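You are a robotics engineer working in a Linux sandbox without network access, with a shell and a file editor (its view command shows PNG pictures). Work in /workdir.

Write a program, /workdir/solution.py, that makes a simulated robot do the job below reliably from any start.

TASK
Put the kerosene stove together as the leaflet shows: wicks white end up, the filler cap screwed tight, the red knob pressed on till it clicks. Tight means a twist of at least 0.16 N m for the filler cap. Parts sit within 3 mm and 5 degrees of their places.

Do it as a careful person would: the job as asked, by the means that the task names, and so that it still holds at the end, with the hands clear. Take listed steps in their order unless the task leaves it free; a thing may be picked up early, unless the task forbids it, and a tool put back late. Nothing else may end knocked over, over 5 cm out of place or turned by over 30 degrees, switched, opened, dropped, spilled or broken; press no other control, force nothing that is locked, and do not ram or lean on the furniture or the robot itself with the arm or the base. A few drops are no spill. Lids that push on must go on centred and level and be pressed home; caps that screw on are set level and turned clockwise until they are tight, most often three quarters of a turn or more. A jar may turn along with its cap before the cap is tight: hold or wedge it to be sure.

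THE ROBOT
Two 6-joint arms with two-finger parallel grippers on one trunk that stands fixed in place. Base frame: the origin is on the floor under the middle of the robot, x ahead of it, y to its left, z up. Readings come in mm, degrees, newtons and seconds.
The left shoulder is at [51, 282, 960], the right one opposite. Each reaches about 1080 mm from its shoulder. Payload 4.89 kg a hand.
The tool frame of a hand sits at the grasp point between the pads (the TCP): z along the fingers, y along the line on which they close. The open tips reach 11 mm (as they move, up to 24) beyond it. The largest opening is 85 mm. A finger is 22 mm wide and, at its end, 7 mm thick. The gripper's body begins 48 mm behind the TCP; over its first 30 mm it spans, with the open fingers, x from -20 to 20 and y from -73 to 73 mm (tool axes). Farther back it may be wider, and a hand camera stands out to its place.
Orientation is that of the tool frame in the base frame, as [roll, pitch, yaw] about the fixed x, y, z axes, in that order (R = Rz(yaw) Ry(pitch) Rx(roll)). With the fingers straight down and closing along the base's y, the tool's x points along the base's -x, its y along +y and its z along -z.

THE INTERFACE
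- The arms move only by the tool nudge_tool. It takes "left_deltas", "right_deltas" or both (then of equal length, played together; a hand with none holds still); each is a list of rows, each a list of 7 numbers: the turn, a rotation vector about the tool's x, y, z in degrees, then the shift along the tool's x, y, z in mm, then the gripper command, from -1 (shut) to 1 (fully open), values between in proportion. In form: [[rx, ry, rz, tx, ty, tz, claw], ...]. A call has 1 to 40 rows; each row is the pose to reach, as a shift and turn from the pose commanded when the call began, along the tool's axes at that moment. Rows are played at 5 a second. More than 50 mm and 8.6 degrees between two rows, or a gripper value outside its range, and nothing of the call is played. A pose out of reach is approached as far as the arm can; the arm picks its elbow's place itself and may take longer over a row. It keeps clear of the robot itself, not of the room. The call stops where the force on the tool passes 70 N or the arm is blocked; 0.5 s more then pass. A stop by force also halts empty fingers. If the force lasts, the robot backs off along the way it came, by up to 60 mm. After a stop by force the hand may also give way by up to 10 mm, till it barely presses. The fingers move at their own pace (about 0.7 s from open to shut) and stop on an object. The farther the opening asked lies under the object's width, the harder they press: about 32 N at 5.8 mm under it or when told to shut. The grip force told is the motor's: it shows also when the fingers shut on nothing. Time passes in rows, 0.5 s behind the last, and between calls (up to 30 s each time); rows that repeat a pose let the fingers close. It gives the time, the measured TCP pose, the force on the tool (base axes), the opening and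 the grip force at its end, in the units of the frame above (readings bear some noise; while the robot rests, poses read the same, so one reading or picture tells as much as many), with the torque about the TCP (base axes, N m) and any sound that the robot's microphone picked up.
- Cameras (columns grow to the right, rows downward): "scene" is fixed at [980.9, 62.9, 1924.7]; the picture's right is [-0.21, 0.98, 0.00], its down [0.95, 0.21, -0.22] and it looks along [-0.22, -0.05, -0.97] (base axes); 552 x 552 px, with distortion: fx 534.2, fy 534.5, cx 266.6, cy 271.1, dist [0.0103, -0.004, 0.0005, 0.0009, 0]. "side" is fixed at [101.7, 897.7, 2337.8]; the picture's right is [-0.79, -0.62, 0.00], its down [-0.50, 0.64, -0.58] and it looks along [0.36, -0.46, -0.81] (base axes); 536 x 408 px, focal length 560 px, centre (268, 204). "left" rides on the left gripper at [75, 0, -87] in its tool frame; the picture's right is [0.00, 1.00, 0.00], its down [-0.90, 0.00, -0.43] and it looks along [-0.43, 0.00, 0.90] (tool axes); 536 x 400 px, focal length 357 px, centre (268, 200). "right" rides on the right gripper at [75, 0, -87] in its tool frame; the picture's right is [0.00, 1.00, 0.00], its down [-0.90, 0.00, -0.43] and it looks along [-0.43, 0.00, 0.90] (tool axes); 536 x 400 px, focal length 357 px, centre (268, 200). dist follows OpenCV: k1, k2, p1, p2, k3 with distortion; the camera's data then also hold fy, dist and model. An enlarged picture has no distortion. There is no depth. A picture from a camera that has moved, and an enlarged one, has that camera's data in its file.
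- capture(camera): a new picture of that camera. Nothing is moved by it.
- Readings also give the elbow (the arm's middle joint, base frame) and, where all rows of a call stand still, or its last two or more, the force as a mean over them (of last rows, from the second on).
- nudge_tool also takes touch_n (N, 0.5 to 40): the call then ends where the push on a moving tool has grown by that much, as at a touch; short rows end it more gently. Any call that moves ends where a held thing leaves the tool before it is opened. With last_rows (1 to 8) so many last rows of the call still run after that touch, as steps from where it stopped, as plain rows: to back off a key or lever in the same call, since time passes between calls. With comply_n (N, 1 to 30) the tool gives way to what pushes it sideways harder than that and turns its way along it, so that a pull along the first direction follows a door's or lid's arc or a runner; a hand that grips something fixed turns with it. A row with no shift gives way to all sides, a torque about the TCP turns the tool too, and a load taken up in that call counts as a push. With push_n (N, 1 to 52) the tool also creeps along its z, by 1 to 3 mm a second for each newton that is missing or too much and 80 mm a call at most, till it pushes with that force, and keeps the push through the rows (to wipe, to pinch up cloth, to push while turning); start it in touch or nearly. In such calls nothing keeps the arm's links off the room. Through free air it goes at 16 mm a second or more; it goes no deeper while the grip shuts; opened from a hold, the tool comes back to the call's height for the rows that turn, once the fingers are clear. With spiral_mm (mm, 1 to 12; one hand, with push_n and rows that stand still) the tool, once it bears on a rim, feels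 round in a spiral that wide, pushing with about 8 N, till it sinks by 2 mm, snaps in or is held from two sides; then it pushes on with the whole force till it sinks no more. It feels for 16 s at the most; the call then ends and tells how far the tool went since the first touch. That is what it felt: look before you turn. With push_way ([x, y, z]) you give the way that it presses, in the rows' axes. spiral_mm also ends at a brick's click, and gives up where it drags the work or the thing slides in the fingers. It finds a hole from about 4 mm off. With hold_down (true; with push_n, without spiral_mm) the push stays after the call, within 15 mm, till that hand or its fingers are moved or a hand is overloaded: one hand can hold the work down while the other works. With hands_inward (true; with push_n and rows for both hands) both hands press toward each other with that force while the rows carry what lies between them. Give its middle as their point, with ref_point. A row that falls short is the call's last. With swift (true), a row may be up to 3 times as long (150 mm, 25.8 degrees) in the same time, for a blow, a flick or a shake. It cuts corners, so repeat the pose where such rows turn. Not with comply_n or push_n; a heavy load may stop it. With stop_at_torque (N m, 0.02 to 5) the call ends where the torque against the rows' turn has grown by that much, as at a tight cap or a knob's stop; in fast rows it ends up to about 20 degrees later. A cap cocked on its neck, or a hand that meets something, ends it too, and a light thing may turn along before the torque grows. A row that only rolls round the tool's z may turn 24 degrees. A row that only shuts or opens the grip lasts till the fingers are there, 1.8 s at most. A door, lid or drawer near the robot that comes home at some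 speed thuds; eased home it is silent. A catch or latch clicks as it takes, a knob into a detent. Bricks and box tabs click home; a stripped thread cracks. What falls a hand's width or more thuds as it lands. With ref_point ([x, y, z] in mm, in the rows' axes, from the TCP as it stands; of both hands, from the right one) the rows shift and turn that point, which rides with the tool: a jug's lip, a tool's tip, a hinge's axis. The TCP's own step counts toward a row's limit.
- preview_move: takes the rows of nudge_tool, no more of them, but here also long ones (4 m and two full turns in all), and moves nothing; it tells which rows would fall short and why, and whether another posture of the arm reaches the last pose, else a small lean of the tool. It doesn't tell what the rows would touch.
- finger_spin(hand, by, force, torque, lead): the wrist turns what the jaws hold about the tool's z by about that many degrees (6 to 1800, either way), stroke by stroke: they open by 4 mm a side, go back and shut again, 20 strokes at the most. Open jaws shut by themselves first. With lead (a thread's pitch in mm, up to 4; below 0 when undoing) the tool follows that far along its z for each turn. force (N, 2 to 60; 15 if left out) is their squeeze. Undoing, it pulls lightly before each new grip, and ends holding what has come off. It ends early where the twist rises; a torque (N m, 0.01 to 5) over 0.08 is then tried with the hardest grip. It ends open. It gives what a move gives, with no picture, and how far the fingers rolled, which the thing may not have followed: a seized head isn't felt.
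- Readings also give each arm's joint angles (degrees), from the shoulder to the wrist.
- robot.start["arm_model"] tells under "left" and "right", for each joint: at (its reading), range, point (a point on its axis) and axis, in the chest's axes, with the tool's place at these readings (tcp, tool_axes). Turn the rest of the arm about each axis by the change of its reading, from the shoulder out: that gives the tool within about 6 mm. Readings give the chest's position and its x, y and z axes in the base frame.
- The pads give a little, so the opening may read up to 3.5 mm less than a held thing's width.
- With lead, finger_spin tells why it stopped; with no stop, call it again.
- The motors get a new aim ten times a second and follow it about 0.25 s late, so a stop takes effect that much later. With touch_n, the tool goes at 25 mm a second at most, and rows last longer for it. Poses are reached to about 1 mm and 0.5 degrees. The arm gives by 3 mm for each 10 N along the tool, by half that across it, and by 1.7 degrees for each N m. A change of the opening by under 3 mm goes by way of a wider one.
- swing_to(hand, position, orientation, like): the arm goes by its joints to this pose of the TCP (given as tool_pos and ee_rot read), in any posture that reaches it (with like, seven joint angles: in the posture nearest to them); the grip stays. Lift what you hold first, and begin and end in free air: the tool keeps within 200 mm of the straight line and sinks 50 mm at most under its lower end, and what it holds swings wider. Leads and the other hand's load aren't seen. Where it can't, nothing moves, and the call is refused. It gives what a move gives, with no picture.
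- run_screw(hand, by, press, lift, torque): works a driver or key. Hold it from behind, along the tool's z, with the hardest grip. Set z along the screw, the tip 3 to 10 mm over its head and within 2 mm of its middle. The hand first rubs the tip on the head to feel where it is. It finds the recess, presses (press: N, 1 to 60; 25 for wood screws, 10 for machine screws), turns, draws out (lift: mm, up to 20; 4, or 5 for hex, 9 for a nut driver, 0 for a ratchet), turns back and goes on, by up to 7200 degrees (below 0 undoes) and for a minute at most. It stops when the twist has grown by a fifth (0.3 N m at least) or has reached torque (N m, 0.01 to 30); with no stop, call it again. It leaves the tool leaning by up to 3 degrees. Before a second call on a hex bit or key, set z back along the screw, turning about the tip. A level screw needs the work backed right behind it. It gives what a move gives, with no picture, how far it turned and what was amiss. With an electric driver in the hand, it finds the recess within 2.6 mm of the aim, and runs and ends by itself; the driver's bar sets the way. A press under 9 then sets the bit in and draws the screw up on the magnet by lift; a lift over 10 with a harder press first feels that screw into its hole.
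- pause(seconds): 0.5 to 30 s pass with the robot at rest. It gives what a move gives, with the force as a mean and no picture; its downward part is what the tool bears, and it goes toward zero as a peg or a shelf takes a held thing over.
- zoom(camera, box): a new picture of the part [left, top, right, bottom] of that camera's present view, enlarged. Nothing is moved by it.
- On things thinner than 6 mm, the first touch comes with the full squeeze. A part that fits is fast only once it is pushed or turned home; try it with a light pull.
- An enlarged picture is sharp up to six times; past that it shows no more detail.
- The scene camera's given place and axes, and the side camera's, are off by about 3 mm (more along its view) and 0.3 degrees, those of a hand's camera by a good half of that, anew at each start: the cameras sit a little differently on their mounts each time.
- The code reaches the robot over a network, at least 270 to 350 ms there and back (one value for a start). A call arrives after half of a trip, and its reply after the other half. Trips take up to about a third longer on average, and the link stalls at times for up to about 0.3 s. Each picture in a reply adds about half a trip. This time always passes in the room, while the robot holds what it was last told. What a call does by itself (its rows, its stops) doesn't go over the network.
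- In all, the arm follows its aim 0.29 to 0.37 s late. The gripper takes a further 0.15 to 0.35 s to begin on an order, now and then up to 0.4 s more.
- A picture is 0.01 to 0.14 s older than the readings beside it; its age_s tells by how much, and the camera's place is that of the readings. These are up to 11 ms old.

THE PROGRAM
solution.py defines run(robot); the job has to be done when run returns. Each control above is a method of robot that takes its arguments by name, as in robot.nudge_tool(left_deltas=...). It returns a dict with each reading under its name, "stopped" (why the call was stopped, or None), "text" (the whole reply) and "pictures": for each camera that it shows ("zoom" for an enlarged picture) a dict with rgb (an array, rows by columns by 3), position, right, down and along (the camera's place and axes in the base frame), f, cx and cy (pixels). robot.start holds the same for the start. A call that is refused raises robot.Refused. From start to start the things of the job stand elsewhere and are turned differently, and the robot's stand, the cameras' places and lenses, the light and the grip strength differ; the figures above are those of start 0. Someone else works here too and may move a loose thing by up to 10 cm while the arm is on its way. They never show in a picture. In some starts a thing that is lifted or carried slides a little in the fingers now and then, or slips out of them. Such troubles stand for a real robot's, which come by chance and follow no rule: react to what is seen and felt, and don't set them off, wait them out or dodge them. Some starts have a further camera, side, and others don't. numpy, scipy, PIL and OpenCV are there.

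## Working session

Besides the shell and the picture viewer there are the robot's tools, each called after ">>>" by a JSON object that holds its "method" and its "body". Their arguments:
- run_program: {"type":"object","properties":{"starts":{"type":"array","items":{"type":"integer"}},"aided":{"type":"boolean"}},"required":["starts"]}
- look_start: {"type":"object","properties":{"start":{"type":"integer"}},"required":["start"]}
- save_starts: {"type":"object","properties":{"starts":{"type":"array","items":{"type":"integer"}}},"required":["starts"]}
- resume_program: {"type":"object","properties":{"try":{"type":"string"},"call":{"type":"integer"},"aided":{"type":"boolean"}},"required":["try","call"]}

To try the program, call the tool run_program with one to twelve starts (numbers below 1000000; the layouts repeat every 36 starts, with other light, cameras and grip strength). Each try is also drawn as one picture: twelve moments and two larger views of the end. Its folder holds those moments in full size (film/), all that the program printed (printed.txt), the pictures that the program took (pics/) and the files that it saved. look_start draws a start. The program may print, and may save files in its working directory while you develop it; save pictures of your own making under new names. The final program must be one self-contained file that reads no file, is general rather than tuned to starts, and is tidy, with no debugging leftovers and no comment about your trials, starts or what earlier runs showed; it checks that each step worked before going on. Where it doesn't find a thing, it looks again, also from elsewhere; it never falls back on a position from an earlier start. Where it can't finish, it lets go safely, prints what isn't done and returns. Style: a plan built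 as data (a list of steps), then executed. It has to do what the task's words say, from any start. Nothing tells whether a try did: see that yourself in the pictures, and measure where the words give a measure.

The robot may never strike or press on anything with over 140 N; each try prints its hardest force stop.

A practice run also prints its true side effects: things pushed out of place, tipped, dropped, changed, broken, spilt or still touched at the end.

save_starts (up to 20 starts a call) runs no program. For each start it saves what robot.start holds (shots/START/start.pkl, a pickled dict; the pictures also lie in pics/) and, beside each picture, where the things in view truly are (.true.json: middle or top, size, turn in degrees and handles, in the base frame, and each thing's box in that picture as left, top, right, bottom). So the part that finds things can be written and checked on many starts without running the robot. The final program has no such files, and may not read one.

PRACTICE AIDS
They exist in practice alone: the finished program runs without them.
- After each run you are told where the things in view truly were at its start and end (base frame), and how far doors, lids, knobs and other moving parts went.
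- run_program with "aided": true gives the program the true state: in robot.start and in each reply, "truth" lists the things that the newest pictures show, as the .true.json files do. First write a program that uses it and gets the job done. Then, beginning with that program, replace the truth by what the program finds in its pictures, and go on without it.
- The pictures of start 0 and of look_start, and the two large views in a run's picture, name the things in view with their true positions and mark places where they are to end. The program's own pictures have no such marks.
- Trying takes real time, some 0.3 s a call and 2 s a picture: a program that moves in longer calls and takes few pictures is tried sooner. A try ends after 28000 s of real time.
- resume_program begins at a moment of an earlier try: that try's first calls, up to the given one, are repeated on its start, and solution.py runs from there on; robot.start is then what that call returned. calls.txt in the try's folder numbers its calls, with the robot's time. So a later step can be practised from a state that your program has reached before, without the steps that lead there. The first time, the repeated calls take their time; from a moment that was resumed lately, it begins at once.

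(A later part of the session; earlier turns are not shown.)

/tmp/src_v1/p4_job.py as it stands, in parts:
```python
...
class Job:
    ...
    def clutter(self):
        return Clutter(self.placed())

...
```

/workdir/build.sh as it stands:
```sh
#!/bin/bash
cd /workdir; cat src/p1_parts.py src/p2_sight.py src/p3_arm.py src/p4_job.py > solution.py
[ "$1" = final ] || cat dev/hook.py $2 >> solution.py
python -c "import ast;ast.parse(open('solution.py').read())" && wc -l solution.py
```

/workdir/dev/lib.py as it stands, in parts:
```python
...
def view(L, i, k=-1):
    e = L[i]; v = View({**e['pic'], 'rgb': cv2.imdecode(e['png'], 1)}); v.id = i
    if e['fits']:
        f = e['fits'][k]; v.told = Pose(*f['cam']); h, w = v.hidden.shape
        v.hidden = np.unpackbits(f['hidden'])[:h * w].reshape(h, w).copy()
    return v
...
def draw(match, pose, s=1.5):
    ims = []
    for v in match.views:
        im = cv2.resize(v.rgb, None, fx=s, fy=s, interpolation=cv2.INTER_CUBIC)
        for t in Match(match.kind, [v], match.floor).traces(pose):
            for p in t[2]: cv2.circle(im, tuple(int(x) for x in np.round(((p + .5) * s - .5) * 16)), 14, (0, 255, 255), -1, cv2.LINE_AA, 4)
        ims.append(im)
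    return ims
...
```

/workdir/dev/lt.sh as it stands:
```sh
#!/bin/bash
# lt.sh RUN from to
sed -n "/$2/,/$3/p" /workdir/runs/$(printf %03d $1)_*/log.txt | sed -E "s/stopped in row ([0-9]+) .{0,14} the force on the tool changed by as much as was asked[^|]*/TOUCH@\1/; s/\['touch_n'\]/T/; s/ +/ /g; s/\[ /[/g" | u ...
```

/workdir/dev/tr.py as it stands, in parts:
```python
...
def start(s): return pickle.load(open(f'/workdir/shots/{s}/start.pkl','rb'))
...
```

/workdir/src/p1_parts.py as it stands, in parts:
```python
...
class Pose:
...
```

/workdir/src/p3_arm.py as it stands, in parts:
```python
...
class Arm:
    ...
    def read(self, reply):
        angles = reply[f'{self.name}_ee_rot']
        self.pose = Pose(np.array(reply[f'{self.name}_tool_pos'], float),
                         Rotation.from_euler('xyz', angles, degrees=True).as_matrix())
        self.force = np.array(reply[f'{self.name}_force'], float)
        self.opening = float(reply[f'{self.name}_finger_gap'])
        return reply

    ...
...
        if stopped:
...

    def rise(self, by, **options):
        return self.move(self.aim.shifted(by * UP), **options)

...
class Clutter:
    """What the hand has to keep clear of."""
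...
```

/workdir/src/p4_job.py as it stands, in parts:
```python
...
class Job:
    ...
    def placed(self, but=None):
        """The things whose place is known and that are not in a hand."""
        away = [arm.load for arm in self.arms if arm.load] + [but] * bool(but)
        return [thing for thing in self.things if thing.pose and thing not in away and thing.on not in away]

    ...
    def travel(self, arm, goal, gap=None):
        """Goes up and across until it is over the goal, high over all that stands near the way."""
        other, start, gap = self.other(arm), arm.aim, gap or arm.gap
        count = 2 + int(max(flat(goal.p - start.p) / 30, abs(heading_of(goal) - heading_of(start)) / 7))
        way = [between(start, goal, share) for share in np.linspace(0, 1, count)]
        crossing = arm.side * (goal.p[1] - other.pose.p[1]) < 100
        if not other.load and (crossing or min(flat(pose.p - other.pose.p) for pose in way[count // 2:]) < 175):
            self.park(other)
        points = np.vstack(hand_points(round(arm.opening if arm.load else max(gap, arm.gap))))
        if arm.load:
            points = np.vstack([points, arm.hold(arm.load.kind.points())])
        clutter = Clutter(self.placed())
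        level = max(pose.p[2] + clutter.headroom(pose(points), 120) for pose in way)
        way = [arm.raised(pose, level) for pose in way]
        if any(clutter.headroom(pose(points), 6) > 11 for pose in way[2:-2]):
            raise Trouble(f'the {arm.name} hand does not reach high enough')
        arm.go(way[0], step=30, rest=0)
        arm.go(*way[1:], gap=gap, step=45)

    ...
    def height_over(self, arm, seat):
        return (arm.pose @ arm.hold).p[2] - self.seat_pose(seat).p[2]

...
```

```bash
        if not -2 < arm.opening - grip.width < 3 + 0.05 * tilt:
            arm.move(gap=grip.approach)
            raise Trouble(f'the fingers did not close on the {kind.name}')
        pinch = (tool.inverse() @ thing.pose).p[1]
        arm.load, arm.hold, arm.source = thing, Pose(np.array([seen.p[0], pinch, seen.p[2]]), seen.R), tool
        return arm

    def let_go(self, arm):
        """Opens the fingers and draws them up and off the thing."""
        thing, grip = arm.load, arm.load.kind.grip
        self.relocate(thing, arm.pose @ arm.hold)
        arm.aim = Pose(arm.pose.p, arm.aim.R)
        arm.load = None
        arm.move(gap=grip.release, rest=2)
        arm.rise(thing.kind.height - grip.tips + 25, step=12)

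    def set_down(self, arm):
        """Lowers what is held until it bears on what is under it, and lets it go."""
        arm.rise(TABLE - (arm.pose @ arm.hold).p[2] - 8, step=3, rest=0, touch_n=3)
        self.let_go(arm)

    def slide(self, thing, goal, tilts):
        """Carries a thing to another place on the table, just clear of the top."""
        arm = self.grasp(thing, goal, tilts, 10)
        lift = 12 if thing is self.tank else 7
        end = (goal @ thing.pose.inverse() @ arm.aim).shifted(lift * UP)
        arm.go(arm.aim.shifted(lift * UP), step=3)
        arm.go(end, step=8)
        arm.rise(-lift, step=2)
        self.let_go(arm)
        self.relocate(thing, goal)
        self.confirm(thing, [self.look(arm)])

    def free_places(self, thing):
        """The places that a thing can be slid to in a straight line, leaving room for the fingers."""
        radius, start = thing.kind.radius, thing.pose.p
        places = start + lattice(x=(200, 8), y=(200, 8))[:, :3]
        free = places[:, 0] > min(self.edge + radius + 8, start[0] - 1)
        ways = start + np.linspace(0, 1, 12)[:, None, None] * (places - start)
        for other in self.placed(but=thing):
            if other.on is None:
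                now = other.room(start) - 1
                free &= other.room(places) > min(radius + 32, now)
                free &= (other.room(ways) > min(radius + 12, now)).all(0)
        return places[free]

    def bring_tank(self):
        """Moves and turns the tank, if need be, so that both hands reach it well."""
        def strain(places):
            return sum(np.maximum(flat(places - arm.base) - 865, 0) ** 2 for arm in self.arms) ** 0.5

        def neck_reach(pose):
            return min(flat(pose(NECK) - arm.base) for arm in self.arms)

        nearest = min(self.arms, key=lambda arm: flat(self.tank.pose.p - arm.base))
        if not nearest.calibrated:
            self.calibrate(nearest)
        capped = any(thing.kind is CAP and thing.on is self.tank for thing in self.things)
        for _ in range(3):
            pose, places = self.tank.pose, self.free_places(self.tank)
            place = places[(strain(places) + 0.1 * flat(places - pose.p)).argmin()]
            if strain(pose.p) - strain(place) < 20 or strain(pose.p) < 35:
                place = pose.p
            goals = [standing(place, pose.yaw + turn) for turn in sorted(range(-170, 180, 10), key=abs)]
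            goal = next((goal for goal in goals if capped or neck_reach(goal) < 875), goals[0])
            if goal is goals[0] and place is pose.p:
                return
            if not self.plan_grasp(self.tank, goal, TANK.grip.tilts, 10):
                goal = goals[0] if place is not pose.p else pose.towards(goal, 0.5)
            self.slide(self.tank, goal, TANK.grip.tilts)

    def fetch(self, thing):
        """Slides a thing that is too far or too crowded for a good grip to a better place."""
        base = min((arm.base for arm in self.arms), key=lambda base: flat(thing.pose.p - base))
        places = self.free_places(thing)
        room = np.min([other.room(places) for other in self.placed(but=thing) if other.on is None], 0)
        cost = (np.maximum(flat(places - base), 900) + 0.3 * flat(places - thing.pose.p)
                - np.minimum(room - thing.kind.radius, 70))
        tilts = STEEP_TILTS if thing.kind.grip.offset[1] else thing.kind.grip.tilts
        self.slide(thing, Pose(places[cost.argmin()], thing.pose.R), tilts)

    # -- fitting a part

    def hover_heights(self, seat):
        """The heights over its seat at which a held part is lined up."""
        if seat.kind in (OUTER, SHIELD):
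            inside = self.seat_pose(seat)(np.vstack([circle(r, 0) for r in (1, 25, seat.kind.radius - 5)]))
            return [Clutter(self.placed()).headroom(inside, 2), seat.entry + 9]
        return [seat.entry + 12]

    def pick(self, seat):
        """Takes up a part for this seat. Gives the arm that holds it."""
        kind, goal = seat.kind, self.seat_pose(seat)
        stock = ([thing for thing in self.things if thing.seat is seat]
                 or [thing for thing in self.things if thing.kind is kind and thing.seat is None])
        stock = sorted((thing for thing in stock if thing.pose), key=lambda t: t.pose.p[0] + 0.3 * abs(t.pose.p[1]))
        if not stock:
            raise Trouble(f'the {kind.name} is not found')
        level = goal.p[2] + max(self.hover_heights(seat)[0], 50)
        thing = next((thing for thing in stock
                      if self.plan_grasp(thing, goal, kind.grip.tilts, level - thing.pose.p[2])), None)
        if thing is None:
            thing = stock[0]
            if thing.on is None:
                self.fetch(thing)
        arm = self.grasp(thing, goal, kind.grip.tilts, level - thing.pose.p[2])
        thing.on, thing.seat = None, seat
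        arm.go(arm.aim.shifted(32 * UP), step=6, rest=0)
        return arm

    def both_views(self, arm, seat, pose):
        """Pictures of a part and its seat from the working hand and from the side."""
        points = np.vstack([pose(seat.kind.points()), self.seat_pose(seat)(circle(32, seat.entry))])
        views = [self.look(each, points) for each in (arm, self.other(arm))]
        match = self.match(self.tank, views)
        tank = match.refine(self.tank.pose, (1, 1, 0, 0, 0, 0.4), self.tank.pose.p, (1.5, 0.8))
        if match.support(tank) > 0.5:
            self.relocate(self.tank, tank)
        elif match.extent(tank) > 60:
            self.confirm(self.tank, views)
        return views

    def tool_over(self, arm, seat, height, choose=False):
        """The tool pose that has the held part upright and that high over its seat."""
        frames, hold = turned(seat.kind, self.seat_pose(seat)), arm.hold.inverse()
        if choose:
            tool = best_tool(arm, frames, hold, seat.kind.grip.release, Clutter(self.placed()), arm.load, height)[1]
            if tool is None:
                raise Trouble(f'the seat of the {seat.kind.name} is out of reach')
        elif seat.kind.symmetry:
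            tool = min((frame @ hold for frame in frames), key=lambda t: -np.trace(t.R.T @ arm.pose.R))
        else:
            tool = standing(frames[0].p, (arm.pose @ arm.hold).yaw) @ hold
        return tool.shifted(height * UP)

    def align(self, arm, seat, height):
        """Brings the held part, as the cameras see it, straight over its seat."""
        thing = arm.load

        def askew():
            part, goal = arm.pose @ arm.hold, self.seat_pose(seat)
            twist = abs(wrap(4 * (part.yaw - goal.yaw))) / 2 if seat.kind.symmetry else 0
            return max(flat(part.p - goal.p), 0.6 * part.lean, twist)

        for _ in range(4):
            self.confirm(thing, self.both_views(arm, seat, arm.pose @ arm.hold))
            error = askew()
            for _ in range(3):
                if askew() > (0.55 if height < seat.entry + 20 else 1.5):
                    arm.correct(self.tool_over(arm, seat, height))
            if error < 3:
                return
        raise Trouble(f'the {thing.kind.name} does not stay still in the hand')

    def height_over(self, arm, seat):
        return (arm.pose @ arm.hold).p[2] - self.seat_pose(seat).p[2]

    def lower(self, arm, seat, force=3.0):
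        """Down until it bears on something. Tells how high over its seat the part is then."""
        if not arm.rise(-self.height_over(arm, seat) - 9, step=1.5, rest=0, touch_n=force):
            raise Trouble(f'the {seat.kind.name} meets no seat')
        return self.height_over(arm, seat)

    def rest_on(self, arm, seat):
        return any(self.lower(arm, seat, force) < 2 for force in (3, 2))

    def plug_in(self, arm, seat):
        """Pushes a wick or a post into its hole, feeling round for it if it stands on the rim."""
        if any(self.lower(arm, seat, 4) < 2.5 for _ in range(2)):
            return True
        arm.move(rest=3, push_n=8, spiral_mm=4, push_way=[float(v) for v in arm.aim.R.T @ -UP])
        return self.lower(arm, seat, 4) < 2.5

    def click_on(self, arm, seat):
        """Presses the knob down its spindle until it snaps."""
        self.lower(arm, seat)
        for _ in range(12):
            if 'snap' in arm.reply['text'] or 'click' in arm.reply['text']:
                return True
            if arm.force[2] > 22:
                break
            arm.rise(-2.5, step=2.5, rest=1)
        return False

    def screw_on(self, arm, seat):
        """Sets the cap on its neck and turns it until it is tight."""
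        if self.lower(arm, seat) > 7.5:
            return False
        for _ in range(4):
            reply = arm.read(self.robot.finger_spin(hand=arm.name, by=720, force=20, torque=0.25, lead=1.5))
            arm.aim, arm.gap, arm.reply = arm.pose, arm.opening, reply
            if 'torque asked' in reply['text']:
                return True
        return False

    def mount(self, arm, seat):
        """Carries the held part to its seat, brings it home there and lets it go."""
        thing, heights = arm.load, self.hover_heights(seat)
        self.travel(arm, self.tool_over(arm, seat, heights[0], choose=True))
        self.watch(self.other(arm))
        self.confirm(self.tank, [self.look(self.other(arm), self.tank.pose(TANK.points()))])
        for height in heights:
            self.descend(arm, self.tool_over(arm, seat, height))
            self.align(arm, seat, height)
        for _ in range(4):
            if seat.fasten(self, arm, seat):
                self.let_go(arm)
                thing.on, thing.pose = self.tank, self.seat_pose(seat)
                return
            arm.aim = Pose(arm.pose.p, arm.aim.R)
            arm.rise(heights[-1] - self.height_over(arm, seat), step=4)
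            self.align(arm, seat, heights[-1])
        raise Trouble(f'the {seat.kind.name} does not go onto its seat')

    def sits(self, arm, thing):
        """Whether a part is seen to sit in its place."""
        seen = self.measure(thing, self.both_views(arm, thing.seat, thing.pose))
        return seen and np.linalg.norm(thing.pose.p - self.seat_pose(thing.seat).p) < 2.5 and thing.pose.lean < 3.5

    def fit(self, seat):
        """Takes a part, sets it on its seat, and checks that it sits there."""
        for thing in self.things:
            if thing.seat is seat and thing.on is self.tank:
                arm = min(self.arms, key=lambda arm: flat(thing.pose.p - arm.base))
                self.travel(arm, arm.viewpoint(thing.pose.p, 170 + seat.kind.height, 0, 10), gap=85)
                self.watch(self.other(arm))
                self.confirm(self.tank, [self.look(self.other(arm), self.tank.pose(TANK.points()))])
                if self.sits(arm, thing):
                    return
        arm = next((arm for arm in self.arms if arm.load), None) or self.pick(seat)
        thing = arm.load
        self.mount(arm, seat)
        if not self.sits(arm, thing):
            raise Trouble(f'the {seat.kind.name} does not sit right')

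    def clear_hands(self):
        for arm in self.arms:
            self.park(arm)


@dataclass(frozen=True)
class Step:
    title: str
    action: Callable
    arguments: tuple = ()


def fitting(title, *seat):
    return Step(title, Job.fit, (Seat(*seat),))


PLAN = [
    Step('find the parts', Job.survey),
    Step('bring the tank within reach', Job.bring_tank),
    Step('calibrate the hand cameras', Job.calibrate_cameras),
    fitting('press the red knob on', KNOB, SPINDLE + 81.2 * UP, 12.3, Job.click_on),
    fitting('screw the filler cap on', CAP, NECK + 79.0 * UP, 10.3, Job.screw_on),
    Step('bring the tank within reach', Job.bring_tank),
    *(fitting(f'put wick {k + 1} in', WICK, hole + 85 * UP, 15.3, Job.plug_in) for k, hole in enumerate(WICK_HOLES)),
    fitting('set the inner chimney on', INNER, 100.3 * UP, 7.7, Job.rest_on),
    fitting('set the flame spreader on', SPREADER, 167.3 * UP, 8.0, Job.rest_on),
    fitting('set the outer chimney on', OUTER, 85.0 * UP, 15.3, Job.rest_on),
    fitting('set the heat shield on', SHIELD, 75.3 * UP, 10.0, Job.rest_on),
    *(fitting(f'put post {k + 1} in', POST, socket + 75.3 * UP, 30.0, Job.plug_in) for k, socket in enumerate(SOCKETS)),
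    fitting('lay the pan support on', RING, 211.0 * UP, 10.0, Job.rest_on),
    Step('take the hands away', Job.clear_hands),
]


def run(robot):
    job = Job(robot)
    for index, step in enumerate(PLAN):
        if not job.attempt(step):
            job.give_up()
            print('Not done: ' + '; '.join(rest.title for rest in PLAN[index:]))
            return
    print('The stove is put together.')
EOF
python - <<'EOF'
s=open('/workdir/src/p3_arm.py').read()
s=s.replace('''    def rise(self, by, **options):''','''    def go(self, *poses, **options):
        """Moves where nothing is expected to be in the way."""
        stopped = self.move(*poses, **options)
        if stopped:
            raise Trouble(f'the {self.name} hand was stopped on its way: {stopped}')

    def rise(self, by, **options):''')
s=s.replace("return self.move(Pose(self.aim.p + target.p - self.pose.p, turn @ self.aim.R), step=8)","self.go(Pose(self.aim.p + target.p - self.pose.p, turn @ self.aim.R), step=8)")
open('/workdir/src/p3_arm.py','w').write(s)
s=open('/workdir/src/p1_parts.py').read()
s=s.replace("from scipy.spatial.transform","from scipy.spatial.distance import cdist\nfrom scipy.spatial.transform")
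open('/workdir/src/p1_parts.py','w').write(s)
EOF
cat > dev/hook.py <<'EOF'


# ===== practice logging (not part of the final program) =====
import pickle, time, traceback, re
np.set_printoptions(suppress=True, precision=1, linewidth=200)
TXT = open('log.txt', 'w'); _print = print
def print(*a):
    _print(*a, file=TXT, flush=True)
    if not str(a[0]).startswith((' ', '==')): _print(*[str(x)[:130] for x in a], f'#{len(LOG)}')
LOG = []; T0 = time.time(); CTX = {'step': '', 'calls': 0}
def _f(p): return f'[{p.p[0]:.1f} {p.p[1]:.1f} {p.p[2]:.1f} lean {p.lean:.1f} yaw {p.yaw:.1f}]'
def _extra(rep):
    extra = [l[:260] for l in rep['text'].split('\n') if l and not l.startswith(('left_', 'right_', 'time_s', 'chest', 'left joints', 'right joints'))]
    return re.sub(r'stopped in row (\d+) .{0,14} the force on the tool changed by as much as was asked[^|]*', r'TOUCH@\1', ' | '.join(extra))
class Spy:
    def __init__(self, robot): self.r = robot; self.start = robot.start; self.Refused = robot.Refused
    def __getattr__(self, name):
        def call(**k):
            rep = getattr(self.r, name)(**k); CTX['calls'] += 1
            if name in ('nudge_tool', 'finger_spin'):
                h = k.get('hand') or ('left' if 'left_deltas' in k else 'right'); rows = k.get(h + '_deltas', [])
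                g = {x: y for x, y in k.items() if not x.endswith('deltas') and x not in ('push_way', 'hand')}
                print(f"   {CTX['calls']}{h[0]} t{rep['time_s']:.0f} n{len(rows)} {np.array(rep[h + '_tool_pos'])} F{np.array(rep[h + '_force'])} g{rep[h + '_finger_gap']} {g or ''} {_extra(rep)}")
            return rep
        return call
_vinit = View.__init__
def vinit(self, picture, arm=None):
    _vinit(self, picture, arm); self.id = len(LOG)
    ok, jpg = cv2.imencode('.png', self.rgb)
    LOG.append(dict(step=CTX['step'], png=jpg, pic={k: v for k, v in picture.items() if k != 'rgb'}, arm=arm and arm.name, fits=[], cam=(self.camera.p, self.camera.R),
                    things=[(t.kind.name, t.pose.p, t.pose.R) for t in CTX['job'].things if t.pose], tool=arm and (arm.pose.p, arm.pose.R, arm.opening)))
View.__init__ = vinit
_support = Match.support
def support(self, pose):
    s = _support(self, pose); n = 0
    for v in self.views:
        pix = np.vstack([np.zeros((0, 2))] + [t[2] for t in Match(self.kind, [v], self.others).traces(pose)]).astype('f4'); n += len(pix)
        LOG[v.id]['fits'].append(dict(kind=self.kind.name, p=pose.p, R=pose.R, s=s, views=[w.id for w in self.views], hidden=np.packbits(v.hidden), cam=(v.camera.p, v.camera.R), pix=pix))
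    line = f'   see {self.kind.name} {[v.id for v in self.views]} {s:.2f}/{n} {_f(pose)}'
    if line != CTX.get('last'): print(line)
    CTX['last'] = line
    return s
Match.support = support
_find = Survey.find
def find(self, kind, others):
    r = _find(self, kind, others); print(f'   survey {kind.name} {r[0]:.2f} {r[1] and _f(r[1])}'); return r
Survey.find = find
def wrapm(name, after):
    f = getattr(Job, name)
    def g(self, *a, **k):
        r = f(self, *a, **k); after(self, r, *a, **k); return r
    setattr(Job, name, g)
wrapm('calibrate', lambda j, r, arm: print('  CAL', arm.name, arm.bias, arm.mount_error.p, rotation_vector(arm.mount_error.R).round(2).tolist(), _f(j.tank.pose), 'scene', j.scene_error))
wrapm('grasp', lambda j, r, t, *a, **k: print('  GRASP', t.kind.name, r.name, f'head {heading_of(r.pose):.0f} tilt {180-r.pose.lean:.0f} gap {r.opening} hold', r.hold.p))
wrapm('sits', lambda j, r, arm, t: print('  SITS', t.kind.name, r, t.pose.p - j.seat_pose(t.seat).p, f'lean {t.pose.lean:.1f}'))
_measure = Job.measure
def measure(self, thing, views, *a, **k):
    arm = next((a for a in self.arms if a.load is thing), None); b = arm and arm.hold
    r = _measure(self, thing, views, *a, **k)
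    if arm:
        pv = b.inverse()([0, 0, 15]); d = arm.hold(pv) - b(pv); w = rotation_vector(arm.hold.R @ b.R.T)
        print('  HELD', thing.kind.name, r, 'slid', d, 'turn', w, 'BIG' * int(np.abs(d).max() > 2.5 or np.abs(w[:2]).max() > 4))
    return r
Job.measure = measure
_attempt = Job.attempt
def attempt(self, step):
    CTX['step'] = step.title; CTX['job'] = self
    print(f'== {step.title} ({time.time() - T0:.0f}s real, call {CTX["calls"]})')
    return _attempt(self, step)
Job.attempt = attempt
_run = run
def run(robot):
    try:
        _run(Spy(robot))
    except Exception:
        _print(traceback.format_exc()[-1200:])
    pickle.dump(LOG, open('log.pkl', 'wb'))
    print(f'END {time.time() - T0:.0f}s real')
EOF
cat dev/dry.py
```

```text
import sys,time,pickle
from tr import *
exec(''.join(open(f'/workdir/src/{n}.py').read() for n in('p1_parts','p2_sight','p3_arm','p4_job')))
np.set_printoptions(suppress=True,precision=0)
LAY=pickle.load(open('/workdir/dev/lay.pkl','rb'))
class Fake:
    def __init__(s,n):
        s.start=start(n);s.st=dict(s.start);s.rows=0;s.calls=0;s.pics=0;s.minspare=99
    def nudge_tool(s,**k):
        for a in s.job.arms:
            rows=k.get(a.name+'_deltas')
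            if rows:
                assert len(rows)<=40
                r=np.array(rows);d=np.diff(np.vstack([np.zeros(7),r]),axis=0);assert np.linalg.norm(d[:,3:6],axis=1).max()<50,d
                s.rows+=len(rows);s.calls+=1
                for row in r: s.minspare=min(s.minspare,a.plane(a.aim@Pose(row[3:6],rotation(row[:3])))[1])
                p=a.aim@Pose(r[-1,3:6],rotation(r[-1,:3]))
                s.st[a.name+'_tool_pos']=p.p;s.st[a.name+'_ee_rot']=Rotation.from_matrix(p.R).as_euler('xyz',degrees=True)
                s.st[a.name+'_finger_gap']=max(a.gap,s.width if a.gap==0 else 0)
        s.st['text']='snap torque asked';return s.st
    def finger_spin(s,**k): return s.st
    def capture(s,camera,**k):
        s.pics+=1;a=[a for a in s.job.arms if a.name==camera][0];c=a.pose@CAMERA_MOUNT
        p=dict(rgb=np.zeros((40,53,3),'u1'),position=c.p,right=c.R[:,0],down=c.R[:,1],along=c.R[:,2],f=35.,cx=26,cy=20)
        return dict(pictures={camera:p,'zoom':p})
    zoom=capture
def survey(s):
    for a in s.arms: s.park(a)
    s.edge,L=s.robot.lay
    for t in s.things:
        if t.on is None: s.relocate(t,standing(*L[t.kind.name]))
Job.survey=survey
Job.measure_standing=lambda s,*a:True
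Job.measure_free=lambda s,*a:True
Job.check_tank=lambda s,*a:True
def cal(s,arm): arm.calibrated=True
Job.calibrate=cal
_g=Job.grasp
def grasp(s,t,*a,**k):
    s.robot.width=t.kind.grip.width;arm=_g(s,t,*a,**k)
    c=s.clutter().crowding(arm.pose,t.kind.grip.approach,t)
    s.robot.log.append(f'{t.kind.name[:5]}:{arm.name[0]}{180-arm.pose.lean:.0f}/{wrap(bearing(arm.pose.R[:,1])-90):.0f}'+(f'!{c:.0f}' if c>12 else ''));return arm
Job.grasp=grasp
_l=Job.let_go
def let_go(s,arm):
    t=arm.load;c=s.clutter().crowding(arm.pose.shifted(4*UP*(t.kind is not TANK)),t.kind.grip.release,t);s.robot.log[-1]+=f'>{wrap(bearing(arm.pose.R[:,1])-90):.0f}'+(f'!{c:.0f}' if c>12 else '')+(f'{(arm.pose@arm.hold).p[:2]}' if t is s.tank else '')
    _l(s,arm)
Job.let_go=let_go
if __name__=='__main__':
  for n in eval(sys.argv[1]):
    t0=time.time();r=Fake(n);r.lay=LAY[n];r.log=[];j=Job(r);r.job=j
    if n==9: r.lay[1]['inner chimney']=(np.array([657,-297,740.]),0)
    try:
        for st in PLAN: getattr(j,st.action.__name__)(*st.arguments)
    except Trouble as e: r.log.append(f'TROUBLE {e}')
    print(n,' '.join(l for l in r.log if len(sys.argv)>2 or not l.startswith('wick') or '!' in l),f'| rows {r.rows} calls {r.calls} pics {r.pics} spare {r.minspare:.0f} {time.time()-t0:.0f}s',flush=True)
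```

```bash
cd /workdir; python - <<'EOF'
s=open('src/p4_job.py').read()
s=s.replace("        arm.go(way[0], step=30, rest=0)\n","        if way[0].p[2] > start.p[2] + 2:\n            arm.go(way[0], step=30, rest=0)\n")
s=s.replace("arm.go(*way[1:], gap=gap, step=45)","arm.go(*way[1:], gap=gap, step=48)")
open('src/p4_job.py','w').write(s)
s=open('dev/dry.py').read()
s=s.replace("""Job.measure_standing=lambda s,*a:True
Job.measure_free=lambda s,*a:True
Job.check_tank=lambda s,*a:True
""","""Job.measure=lambda s,*a:True
Job.check_neighbours=lambda s,*a:True
Job.both_views=lambda s,*a:[]
Job.lower=lambda s,arm,seat,f=3:(arm.rise(-s.height_over(arm,seat)),0)[1]
""").replace("s.clutter()","Clutter(s.placed())").replace("s.st['text']='snap torque asked'","s.st['stopped']=None;s.st['text']='snap torque asked'")
s=s.replace("s.st[a.name+'_finger_gap']=max(a.gap,s.width if a.gap==0 else 0)","s.st[a.name+'_finger_gap']=max(a.gap,s.width if a.gap==0 else 0)")
s=s.replace("    except Trouble as e: r.log.append(f'TROUBLE {e}')","    except Trouble as e: r.log.append(f'TROUBLE {st.title} {e}')")
open('dev/dry.py','w').write(s)
s=open('dev/lib.py').read()
s=s.replace("match.floor","match.others").replace("""    if e['fits']:
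        f = e['fits'][k]""","""    if 'cam' in e: v.told = Pose(*e['cam'])
    if e['fits']:
        f = e['fits'][k]""")
open('dev/lib.py','w').write(s)
EOF
nproc; cd dev; (python dry.py "range(0,7)" & python dry.py "range(7,14)" & python dry.py "range(14,20)"; wait) 2>&1 | cut -c1-330
```

```text
2
7 tank:l0/-16>-16[827.  88.] red k:r0/-10>24 fille:l0/0>-66 tank:l0/-16>-16[779. 104.] inner:r8/0>24 flame:r8/0>24 outer:r15/-10>24!18 heat :r8/0>14 post:l0/-6>-16 post:l8/4>-16 post:l0/4>-6 post:l0/14>-6 pan s:l0/21>-6 | rows 2040 calls 255 pics 62 spare 5 18s
14 tank:l15/-20>-0[887. -19.] red k:r0/-10>20 fille:l0/-20>-50 tank:r8/20>20[791.  53.] inner:r8/-10>20 flame:r8/0>20 outer:r8/-10>20!13 heat :r22/-10>20 post:l0/-3>-20 post:l15/7>-20 post:l0/7>-10 post:l0/17>-20 pan s:l0/3>20 | rows 2030 calls 248 pics 61 spare 5 20s
0 red k:r0/-10>27 fille:l0/-20>-73 tank:l0/-13>-13[815.   1.] inner:r0/-10>17 flame:r8/0>17 outer:r8/-10>17!13 heat :r8/-20>17 post:l0/-3>-23 post:l22/7>-23 post:l15/7>-13 post:l0/17>-13 pan s:l0/0>-3 | rows 1807 calls 233 pics 57 spare 5 21s
8 tank:l8/-10>30[800.  53.] red k:r0/-10>30 fille:l0/-20>20 inner:r8/0>20 flame:r8/-10>20 outer:r15/0>20!18 heat :r22/0>20 post:l0/14>-20 post:l8/14>-20 post:l15/24>-20 post:l0/24>-10 pan s:l0/-3>-50 | rows 2005 calls 239 pics 59 spare 5 19s
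15 tank:l0/-17>33[808.   9.] red k:r0/-10>23 fille:l0/-10>33 inner:r0/10>23 flame:r8/0>23 outer:r60/-10>-10 outer:r8/-10>13!13 heat :r8/-20>13 post:l0/7>-27 post:l15/7>-27 post:l22/17>-17 post:l0/17>-17 pan s:l0/21>-37 | rows 1930 calls 245 pics 60 spare 6 20s
1 tank:r8/20>40[868. -58.] red k:r0/-10>10 fille:l0/-20>-50 tank:r0/20>20[804. -18.] inner:r8/-10>20 flame:r0/-20>20 outer:r29/-20>20!20 heat :r0/-30>10 post:l8/-13>-30 post:l29/-3>-20 post:l8/-3>-10 post:l0/7>-20 pan s:l0/30>20 | rows 1885 calls 238 pics 61 spare 5 24s
9 red k:r0/-10>30 fille:l0/-10>-70 tank:l0/-10>-10[755. 102.] inner:r8/0>30 flame:r8/0>30 outer:r8/-10>20!13 heat :r8/-10>20 post:l0/3>-20 post:l8/3>-20 post:l0/13>-10 post:l0/13>-10 pan s:l0/-15>-0 | rows 1855 calls 235 pics 59 spare 6 18s
16 tank:l8/-13>-13[848.  40.] red k:r0/-10>27 fille:l0/-20>-73 tank:l0/-13>-13[776.  56.] inner:r0/-10>27 flame:r8/-10>27 outer:r60/-10>-10 outer:r8/-10>17!13 heat :r8/0>17 post:l0/0>-23 post:l15/-0>-23 post:l0/10>-13 post:l0/10>-13 pan s:l0/30>-3 | rows 1999 calls 256 pics 65 spare 6 23s
2 tank:l8/-17>-17[820.  -6.] red k:r0/-10>23 fille:l0/-40>-67 inner:r0/-10>23 flame:r8/0>23 outer:r29/-20>13!20 heat :r15/0>13 post:l8/0>-27 post:l29/0>-27 post:l15/10>-17 post:l0/10>-17 pan s:l0/9>3 | rows 1793 calls 231 pics 58 spare 8 22s
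10 red k:r0/-10>21 fille:l0/-20>-79 tank:r0/21>21[800. -24.] inner:r0/-10>21 flame:r0/0>21 outer:r8/-20>11!13 heat :r8/-10>11 post:l0/-10>-29 post:l22/-10>-29 post:l15/-0>-19 post:l0/-0>-19 pan s:l0/12>-9 | rows 1784 calls 230 pics 59 spare 6 19s
17 tank:l0/-7>-7[737. 164.] red k:r0/10>33 fille:l0/40>-57 inner:r8/0>33 flame:r8/0>33 outer:r15/0>33!18 heat :r15/0>23 post:l0/6>-17 post:l0/16>-17 post:l0/16>-7 post:l0/16>-7 pan s:l0/0>3 | rows 2023 calls 243 pics 59 spare 7 21s
3 tank:r8/14>14[808. -10.] red k:r15/-20>24 fille:r0/10>-46 inner:r0/-20>24 flame:r0/0>24 outer:r8/-10>24!13 heat :r8/-20>14 post:l0/-6>-16 post:l0/-6>-16 post:l8/4>-26 post:l22/4>-26 pan s:l0/9>24 | rows 1849 calls 229 pics 58 spare 5 22s
11 tank:l8/-20>-10[901.  49.] red k:r0/-10>20 fille:l0/-20>-60 tank:l8/-20>-20[797.  81.] inner:r8/0>30 flame:l0/-30>-20 outer:r22/-10>20!18 heat :r29/-10>20!13 post:l0/-6>-20 post:l15/4>-20 post:l0/4>-10 post:l0/14>-10 pan s:l0/-12>10 | rows 2002 calls 249 pics 60 spare 7 23s
4 tank:l0/-20>-20[807.  12.] red k:r0/-20>20 fille:l0/-10>-40 inner:r0/-10>20 flame:r8/0>20 outer:r15/-10>20!18 heat :r8/-20>20 post:l8/-6>-30 post:l22/-6>-20 post:l0/4>-10 post:l0/4>-20 pan s:l0/24>-60 | rows 1836 calls 232 pics 59 spare 6 21s
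18 tank:r15/16>46[911. -20.] red k:r0/-50>16 fille:l0/-20>-34 inner:r15/-20>16 flame:r22/20>16 outer:r22/-20>16!18 heat :r22/-10>16 post:r15/40>16 post:r36/40>16 post:l22/-0>-14 post:l8/10>-24 pan s:l15/3>-54 | rows 1978 calls 239 pics 58 spare 5 27s
12 tank:l8/-14>-14[799.  25.] red k:r0/0>26 fille:l0/-10>-64 inner:r0/-10>26 flame:r8/0>26 outer:r15/-10>16!18 heat :r0/-10>-4 post:l0/7>-24 post:l22/7>-24 post:l8/17>-14 post:l0/17>-14 pan s:l0/27>6 | rows 1924 calls 240 pics 58 spare 5 18s
5 red k:r0/0>27 fille:l0/-20>-63 tank:l0/-13>-13[763.  80.] inner:r0/-10>27 flame:r8/0>27 outer:r29/-10>27!20 heat :r0/10>-3 post:l0/3>-23 post:l8/13>-23 post:l0/13>-13 post:l0/13>-13 pan s:l0/18>-3 | rows 1937 calls 236 pics 58 spare 6 18s
19 red k:r0/-20>27 fille:l0/-20>-73 inner:r8/0>27 flame:r8/10>27 outer:r29/-20>17!20 heat :r50/0>0 heat :r8/0>17 post:l0/-10>-23 post:l22/0>-23 post:l8/0>-13 post:l0/10>-13 pan s:l0/9>-3 | rows 1851 calls 236 pics 58 spare 6 18s
13 tank:r8/17>17[849.  60.] red k:r29/-10>17 fille:r0/20>67 tank:l0/-13>-13[793.  36.] inner:r0/-10>27 flame:r8/0>27 outer:r8/-20>17!13 heat :r15/-10>17 post:l8/-3>-13 post:l0/-3>-13 post:l0/7>-23 post:l15/7>-23 pan s:l0/15>-3 | rows 1913 calls 243 pics 59 spare 5 17s
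6 tank:l8/-20>-20[812.   2.] red k:r0/-50>20 fille:l0/-10>-70 inner:r0/-10>20 flame:r8/10>20 outer:r22/-10>20!18 heat :r8/-20>20 post:l0/8>-30 post:l22/8>-20 post:l8/8>-20 post:l0/18>-20 pan s:l0/-3>-0 | rows 1804 calls 231 pics 59 spare 6 16s
```

```bash
cd /workdir; ./build.sh
```

```text
1521 solution.py
```

>>> {"method": "run_program", "body": {"starts": [1,2,3,4]}}

```text
start 1: the program ran to its end; ended at 1209 s after 460 calls; force stops 0; side effects: none; picture: runs/018_start1/film.png
truly, at the start (base frame, mm): stove tank middle [900.0, -50.0, 794.0], turned -90.0 degrees; wick middle [784.0, -250.0, 766.0], turned -92.0 degrees; wick middle [783.0, -286.0, 766.0], turned -92.0 degrees; wick middle [782.0, -322.0, 766.0], turned -92.0 degrees; wick middle [780.0, -358.0, 766.0], turned -92.0 degrees; wick middle [822.0, -251.0, 766.0], turned -92.0 degrees; wick middle [821.0, -287.0, 766.0], turned -92.0 degrees; wick middle [820.0, -323.0, 766.0], turned -92.0 degrees; wick middle [818.0, -359.0, 766.0], turned -92.0 degrees; inner chimney middle [962.0, -462.0, 777.0], turned 164.0 degrees; outer chimney middle [1075.0, -463.0, 787.0], turned -171.0 degrees; heat shield middle [958.0, -278.0, 795.0], turned 3.0 degrees; flame spreader middle [751.0, -566.0, 753.0], turned 49.0 degrees; stove post middle [726.0, 308.0, 818.0], turned -93.0 degrees; stove post middle [724.0, 262.0, 818.0], turned -93.0 degrees; stove post middle [722.0, 216.0, 818.0], turned -93.0 degrees
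truly, at the end (base frame, mm): stove tank middle [804.0, -21.0, 794.0], turned -70.0 degrees; wick middle [831.0, -49.0, 846.0], turned -71.0 degrees; wick middle [806.0, 18.0, 846.0], turned -141.0 degrees; inner chimney middle [805.0, -21.0, 877.0], turned -167.0 degrees; outer chimney middle [805.0, -20.0, 872.0], turned -171.0 degrees; heat shield middle [804.0, -21.0, 870.0], turned 22.0 degrees; flame spreader middle [805.0, -22.0, 920.0], turned 90.0 degrees; stove post middle [712.0, 23.0, 888.0], turned -116.0 degrees; stove post middle [848.0, 72.0, 888.0], turned -110.0 degrees; stove post middle [897.0, -64.0, 888.0], turned -110.0 degrees; stove post middle [761.0, -113.0, 888.0], turned -110.0 degrees; pan support middle [804.0, -20.0, 961.0], turned -70.0 degrees; filler cap middle [770.0, 74.0, 826.0], turned 71.0 degrees; wick knob middle [709.0, -55.0, 831.0], turned -154.0 degrees; post block middle [723.0, 239.0, 755.0], turned -93.0 degrees
bring the tank within reach: the fingers did not close on the tank #7
put post 4 in: the post is not where it was expected #143
The stove is put together. #157
END 1043s real #157

start 2: the program ran to its end; ended at 743 s after 283 calls; force stops 0; side effects: none; picture: runs/018_start2/film.png
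truly, at the start (base frame, mm): stove tank middle [871.0, -9.0, 794.0], turned -88.0 degrees; wick middle [742.0, -190.0, 766.0], turned -93.0 degrees; wick middle [740.0, -226.0, 766.0], turned -93.0 degrees; wick middle [739.0, -262.0, 766.0], turned -93.0 degrees; wick middle [737.0, -298.0, 766.0], turned -93.0 degrees; wick middle [780.0, -192.0, 766.0], turned -93.0 degrees; wick middle [778.0, -228.0, 766.0], turned -93.0 degrees; wick middle [776.0, -264.0, 766.0], turned -93.0 degrees; wick middle [775.0, -300.0, 766.0], turned -93.0 degrees; inner chimney middle [869.0, -467.0, 777.0], turned 122.0 degrees; outer chimney middle [1066.0, -461.0, 787.0], turned -163.0 degrees; heat shield middle [978.0, -251.0, 795.0], turned -85.0 degrees; flame spreader middle [850.0, -265.0, 753.0], turned -89.0 degrees; stove post middle [723.0, 396.0, 818.0], turned -90.0 degrees; stove post middle [723.0, 350.0, 818.0], turned -90.0 degrees; stove post middle [722.0, 304.0, 818.0], turned -90.0 degrees
truly, at the end (base frame, mm): stove tank middle [824.0, -14.0, 794.0], turned -87.0 degrees; wick middle [789.0, -31.0, 846.0], turned -121.0 degrees; wick middle [811.0, -51.0, 846.0], turned -157.0 degrees; wick middle [840.0, -49.0, 846.0], turned -128.0 degrees; wick middle [860.0, -27.0, 846.0], turned -67.0 degrees; wick middle [858.0, 2.0, 846.0], turned -78.0 degrees; wick middle [836.0, 22.0, 846.0], turned -160.0 degrees; wick middle [806.0, 22.0, 846.0], turned -118.0 degrees; wick middle [787.0, -1.0, 846.0], turned -27.0 degrees; inner chimney middle [859.0, -364.0, 777.0], turned 110.0 degrees; outer chimney middle [1066.0, -461.0, 787.0], turned -163.0 degrees; heat shield middle [978.0, -251.0, 795.0], turned -85.0 degrees; flame spreader middle [850.0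, -265.0, 753.0], turned -89.0 degrees; stove post middle [723.0, 396.0, 818.0], turned -90.0 degrees; stove post middle [723.0, 350.0, 818.0], turned -90.0 degrees; stove post middle [722.0, 304.0, 818.0], turned -90.0 degrees
bring the tank within reach: the fingers did not close on the tank #8
bring the tank within reach: the fingers did not close on the tank #10
bring the tank within reach: the fingers did not close on the tank #12
set the inner chimney on: the inner chimney slipped out of the fingers #92
set the inner chimney on: there is no way to grip the inner chimney #93
set the inner chimney on: there is no way to grip the inner chimney #94
set the inner chimney on: there is no way to grip the inner chimney #95
set the inner chimney on: there is no way to grip the inner chimney #96
Not done: set the inner chimney on; set the flame spreader on; set the outer chimney on; set the heat shield on; put post 1 in; pu #96
END 684s real #96

start 3: the program ran to its end; ended at 1118 s after 433 calls; force stops 0; side effects: none; picture: runs/018_start3/film.png
truly, at the start (base frame, mm): stove tank middle [865.0, -25.0, 794.0], turned 113.0 degrees; wick middle [688.0, -288.0, 766.0], turned -92.0 degrees; wick middle [686.0, -324.0, 766.0], turned -92.0 degrees; wick middle [685.0, -360.0, 766.0], turned -92.0 degrees; wick middle [684.0, -396.0, 766.0], turned -92.0 degrees; wick middle [726.0, -289.0, 766.0], turned -92.0 degrees; wick middle [724.0, -325.0, 766.0], turned -92.0 degrees; wick middle [723.0, -361.0, 766.0], turned -92.0 degrees; wick middle [722.0, -397.0, 766.0], turned -92.0 degrees; inner chimney middle [816.0, -592.0, 777.0], turned 171.0 degrees; outer chimney middle [937.0, -519.0, 787.0], turned 56.0 degrees; heat shield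 middle [962.0, -333.0, 795.0], turned -18.0 degrees; flame spreader middle [807.0, -312.0, 753.0], turned -85.0 degrees; stove post middle [699.0, 358.0, 818.0], turned -98.0 degrees; stove post middle [692.0, 313.0, 818.0], turned -98.0 degrees; stove post middle [686.0, 267.0, 818.0], turned -98.0 degrees
truly, at the end (base frame, mm): stove tank middle [816.0, -2.0, 794.0], turned 113.0 degrees; wick middle [843.0, 26.0, 846.0], turned -27.0 degrees; wick middle [816.0, 37.0, 846.0], turned -45.0 degrees; wick middle [789.0, 26.0, 846.0], turned -16.0 degrees; wick middle [778.0, -2.0, 846.0], turned -43.0 degrees; wick middle [789.0, -29.0, 846.0], turned -125.0 degrees; wick middle [817.0, -41.0, 846.0], turned -87.0 degrees; wick middle [844.0, -29.0, 846.0], turned -26.0 degrees; wick middle [856.0, -2.0, 846.0], turned -5.0 degrees; inner chimney middle [816.0, -1.0, 877.0], turned -146.0 degrees; outer chimney middle [817.0, -2.0, 872.0], turned 90.0 degrees; heat shield middle [816.0, -2.0, 870.0], turned 6.0 degrees; flame spreader middle [816.0, 0.0, 920.0], turned -62.0 degrees; stove post middle [911.0, -39.0, 888.0], turned -126.0 degrees; stove post middle [779.0, -97.0, 888.0], turned -127.0 degrees; stove post middle [722.0, 36.0, 888.0], turned -116.0 degrees
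The stove is put together. #149
END 927s real #149

start 4: the program ran to its end; ended at 1067 s after 427 calls; force stops 0; side effects: ks support on the floor; picture: runs/018_start4/film.png
truly, at the start (base frame, mm): stove tank middle [840.0, 18.0, 794.0], turned -62.0 degrees; wick middle [665.0, -204.0, 766.0], turned -84.0 degrees; wick middle [668.0, -240.0, 766.0], turned -84.0 degrees; wick middle [672.0, -276.0, 766.0], turned -84.0 degrees; wick middle [676.0, -312.0, 766.0], turned -84.0 degrees; wick middle [702.0, -200.0, 766.0], turned -84.0 degrees; wick middle [706.0, -236.0, 766.0], turned -84.0 degrees; wick middle [710.0, -272.0, 766.0], turned -84.0 degrees; wick middle [714.0, -308.0, 766.0], turned -84.0 degrees; inner chimney middle [739.0, -402.0, 777.0], turned -102.0 degrees; outer chimney middle [982.0, -447.0, 787.0], turned -111.0 degrees; heat shield middle [964.0, -269.0, 795.0], turned -78.0 degrees; flame spreader middle [803.0, -308.0, 753.0], turned -109.0 degrees; stove post middle [672.0, 372.0, 818.0], turned -95.0 degrees; stove post middle [668.0, 327.0, 818.0], turned -95.0 degrees; stove post middle [664.0, 281.0, 818.0], turned -95.0 degrees
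truly, at the end (base frame, mm): stove tank middle [847.0, 1.0, 794.0], turned -64.0 degrees; inner chimney middle [846.0, 1.0, 877.0], turned -77.0 degrees; outer chimney middle [846.0, 1.0, 872.0], turned -84.0 degrees; heat shield middle [846.0, 1.0, 870.0], turned -72.0 degrees; flame spreader middle [846.0, 1.0, 920.0], turned -95.0 degrees; stove post middle [751.0, 35.0, 888.0], turned -121.0 degrees; stove post middle [881.0, 97.0, 888.0], turned -116.0 degrees; stove post middle [943.0, -33.0, 888.0], turned -118.0 degrees; stove post middle [813.0, -95.0, 888.0], turned -113.0 degrees; pan support middle [348.0, 4.0, 35.0], turned -95.0 degrees; filler cap middle [803.0, 92.0, 826.0], turned 7.0 degrees; wick knob middle [756.0, -43.0, 831.0], turned -160.0 degrees; post block middle [666.0, 304.0, 755.0], turned -96.0 degrees; wick block middle [689.0, -256.0, 748.0], turned -84.0 degrees
set the heat shield on: the heat shield is not where it was expected #105
lay the pan support on: the left hand was stopped on its way: stopped in row 3 (left hand): the force on the tool changed by as mu #146
lay the pan support on: the left hand was stopped on its way: out of reach #146
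lay the pan support on: the left hand was stopped on its way: out of reach #147
lay the pan support on: the left hand was stopped on its way: out of reach #147
lay the pan support on: the pan support slipped out of the fingers #148
Not done: lay the pan support on; take the hands away #148
END 920s real #148
```

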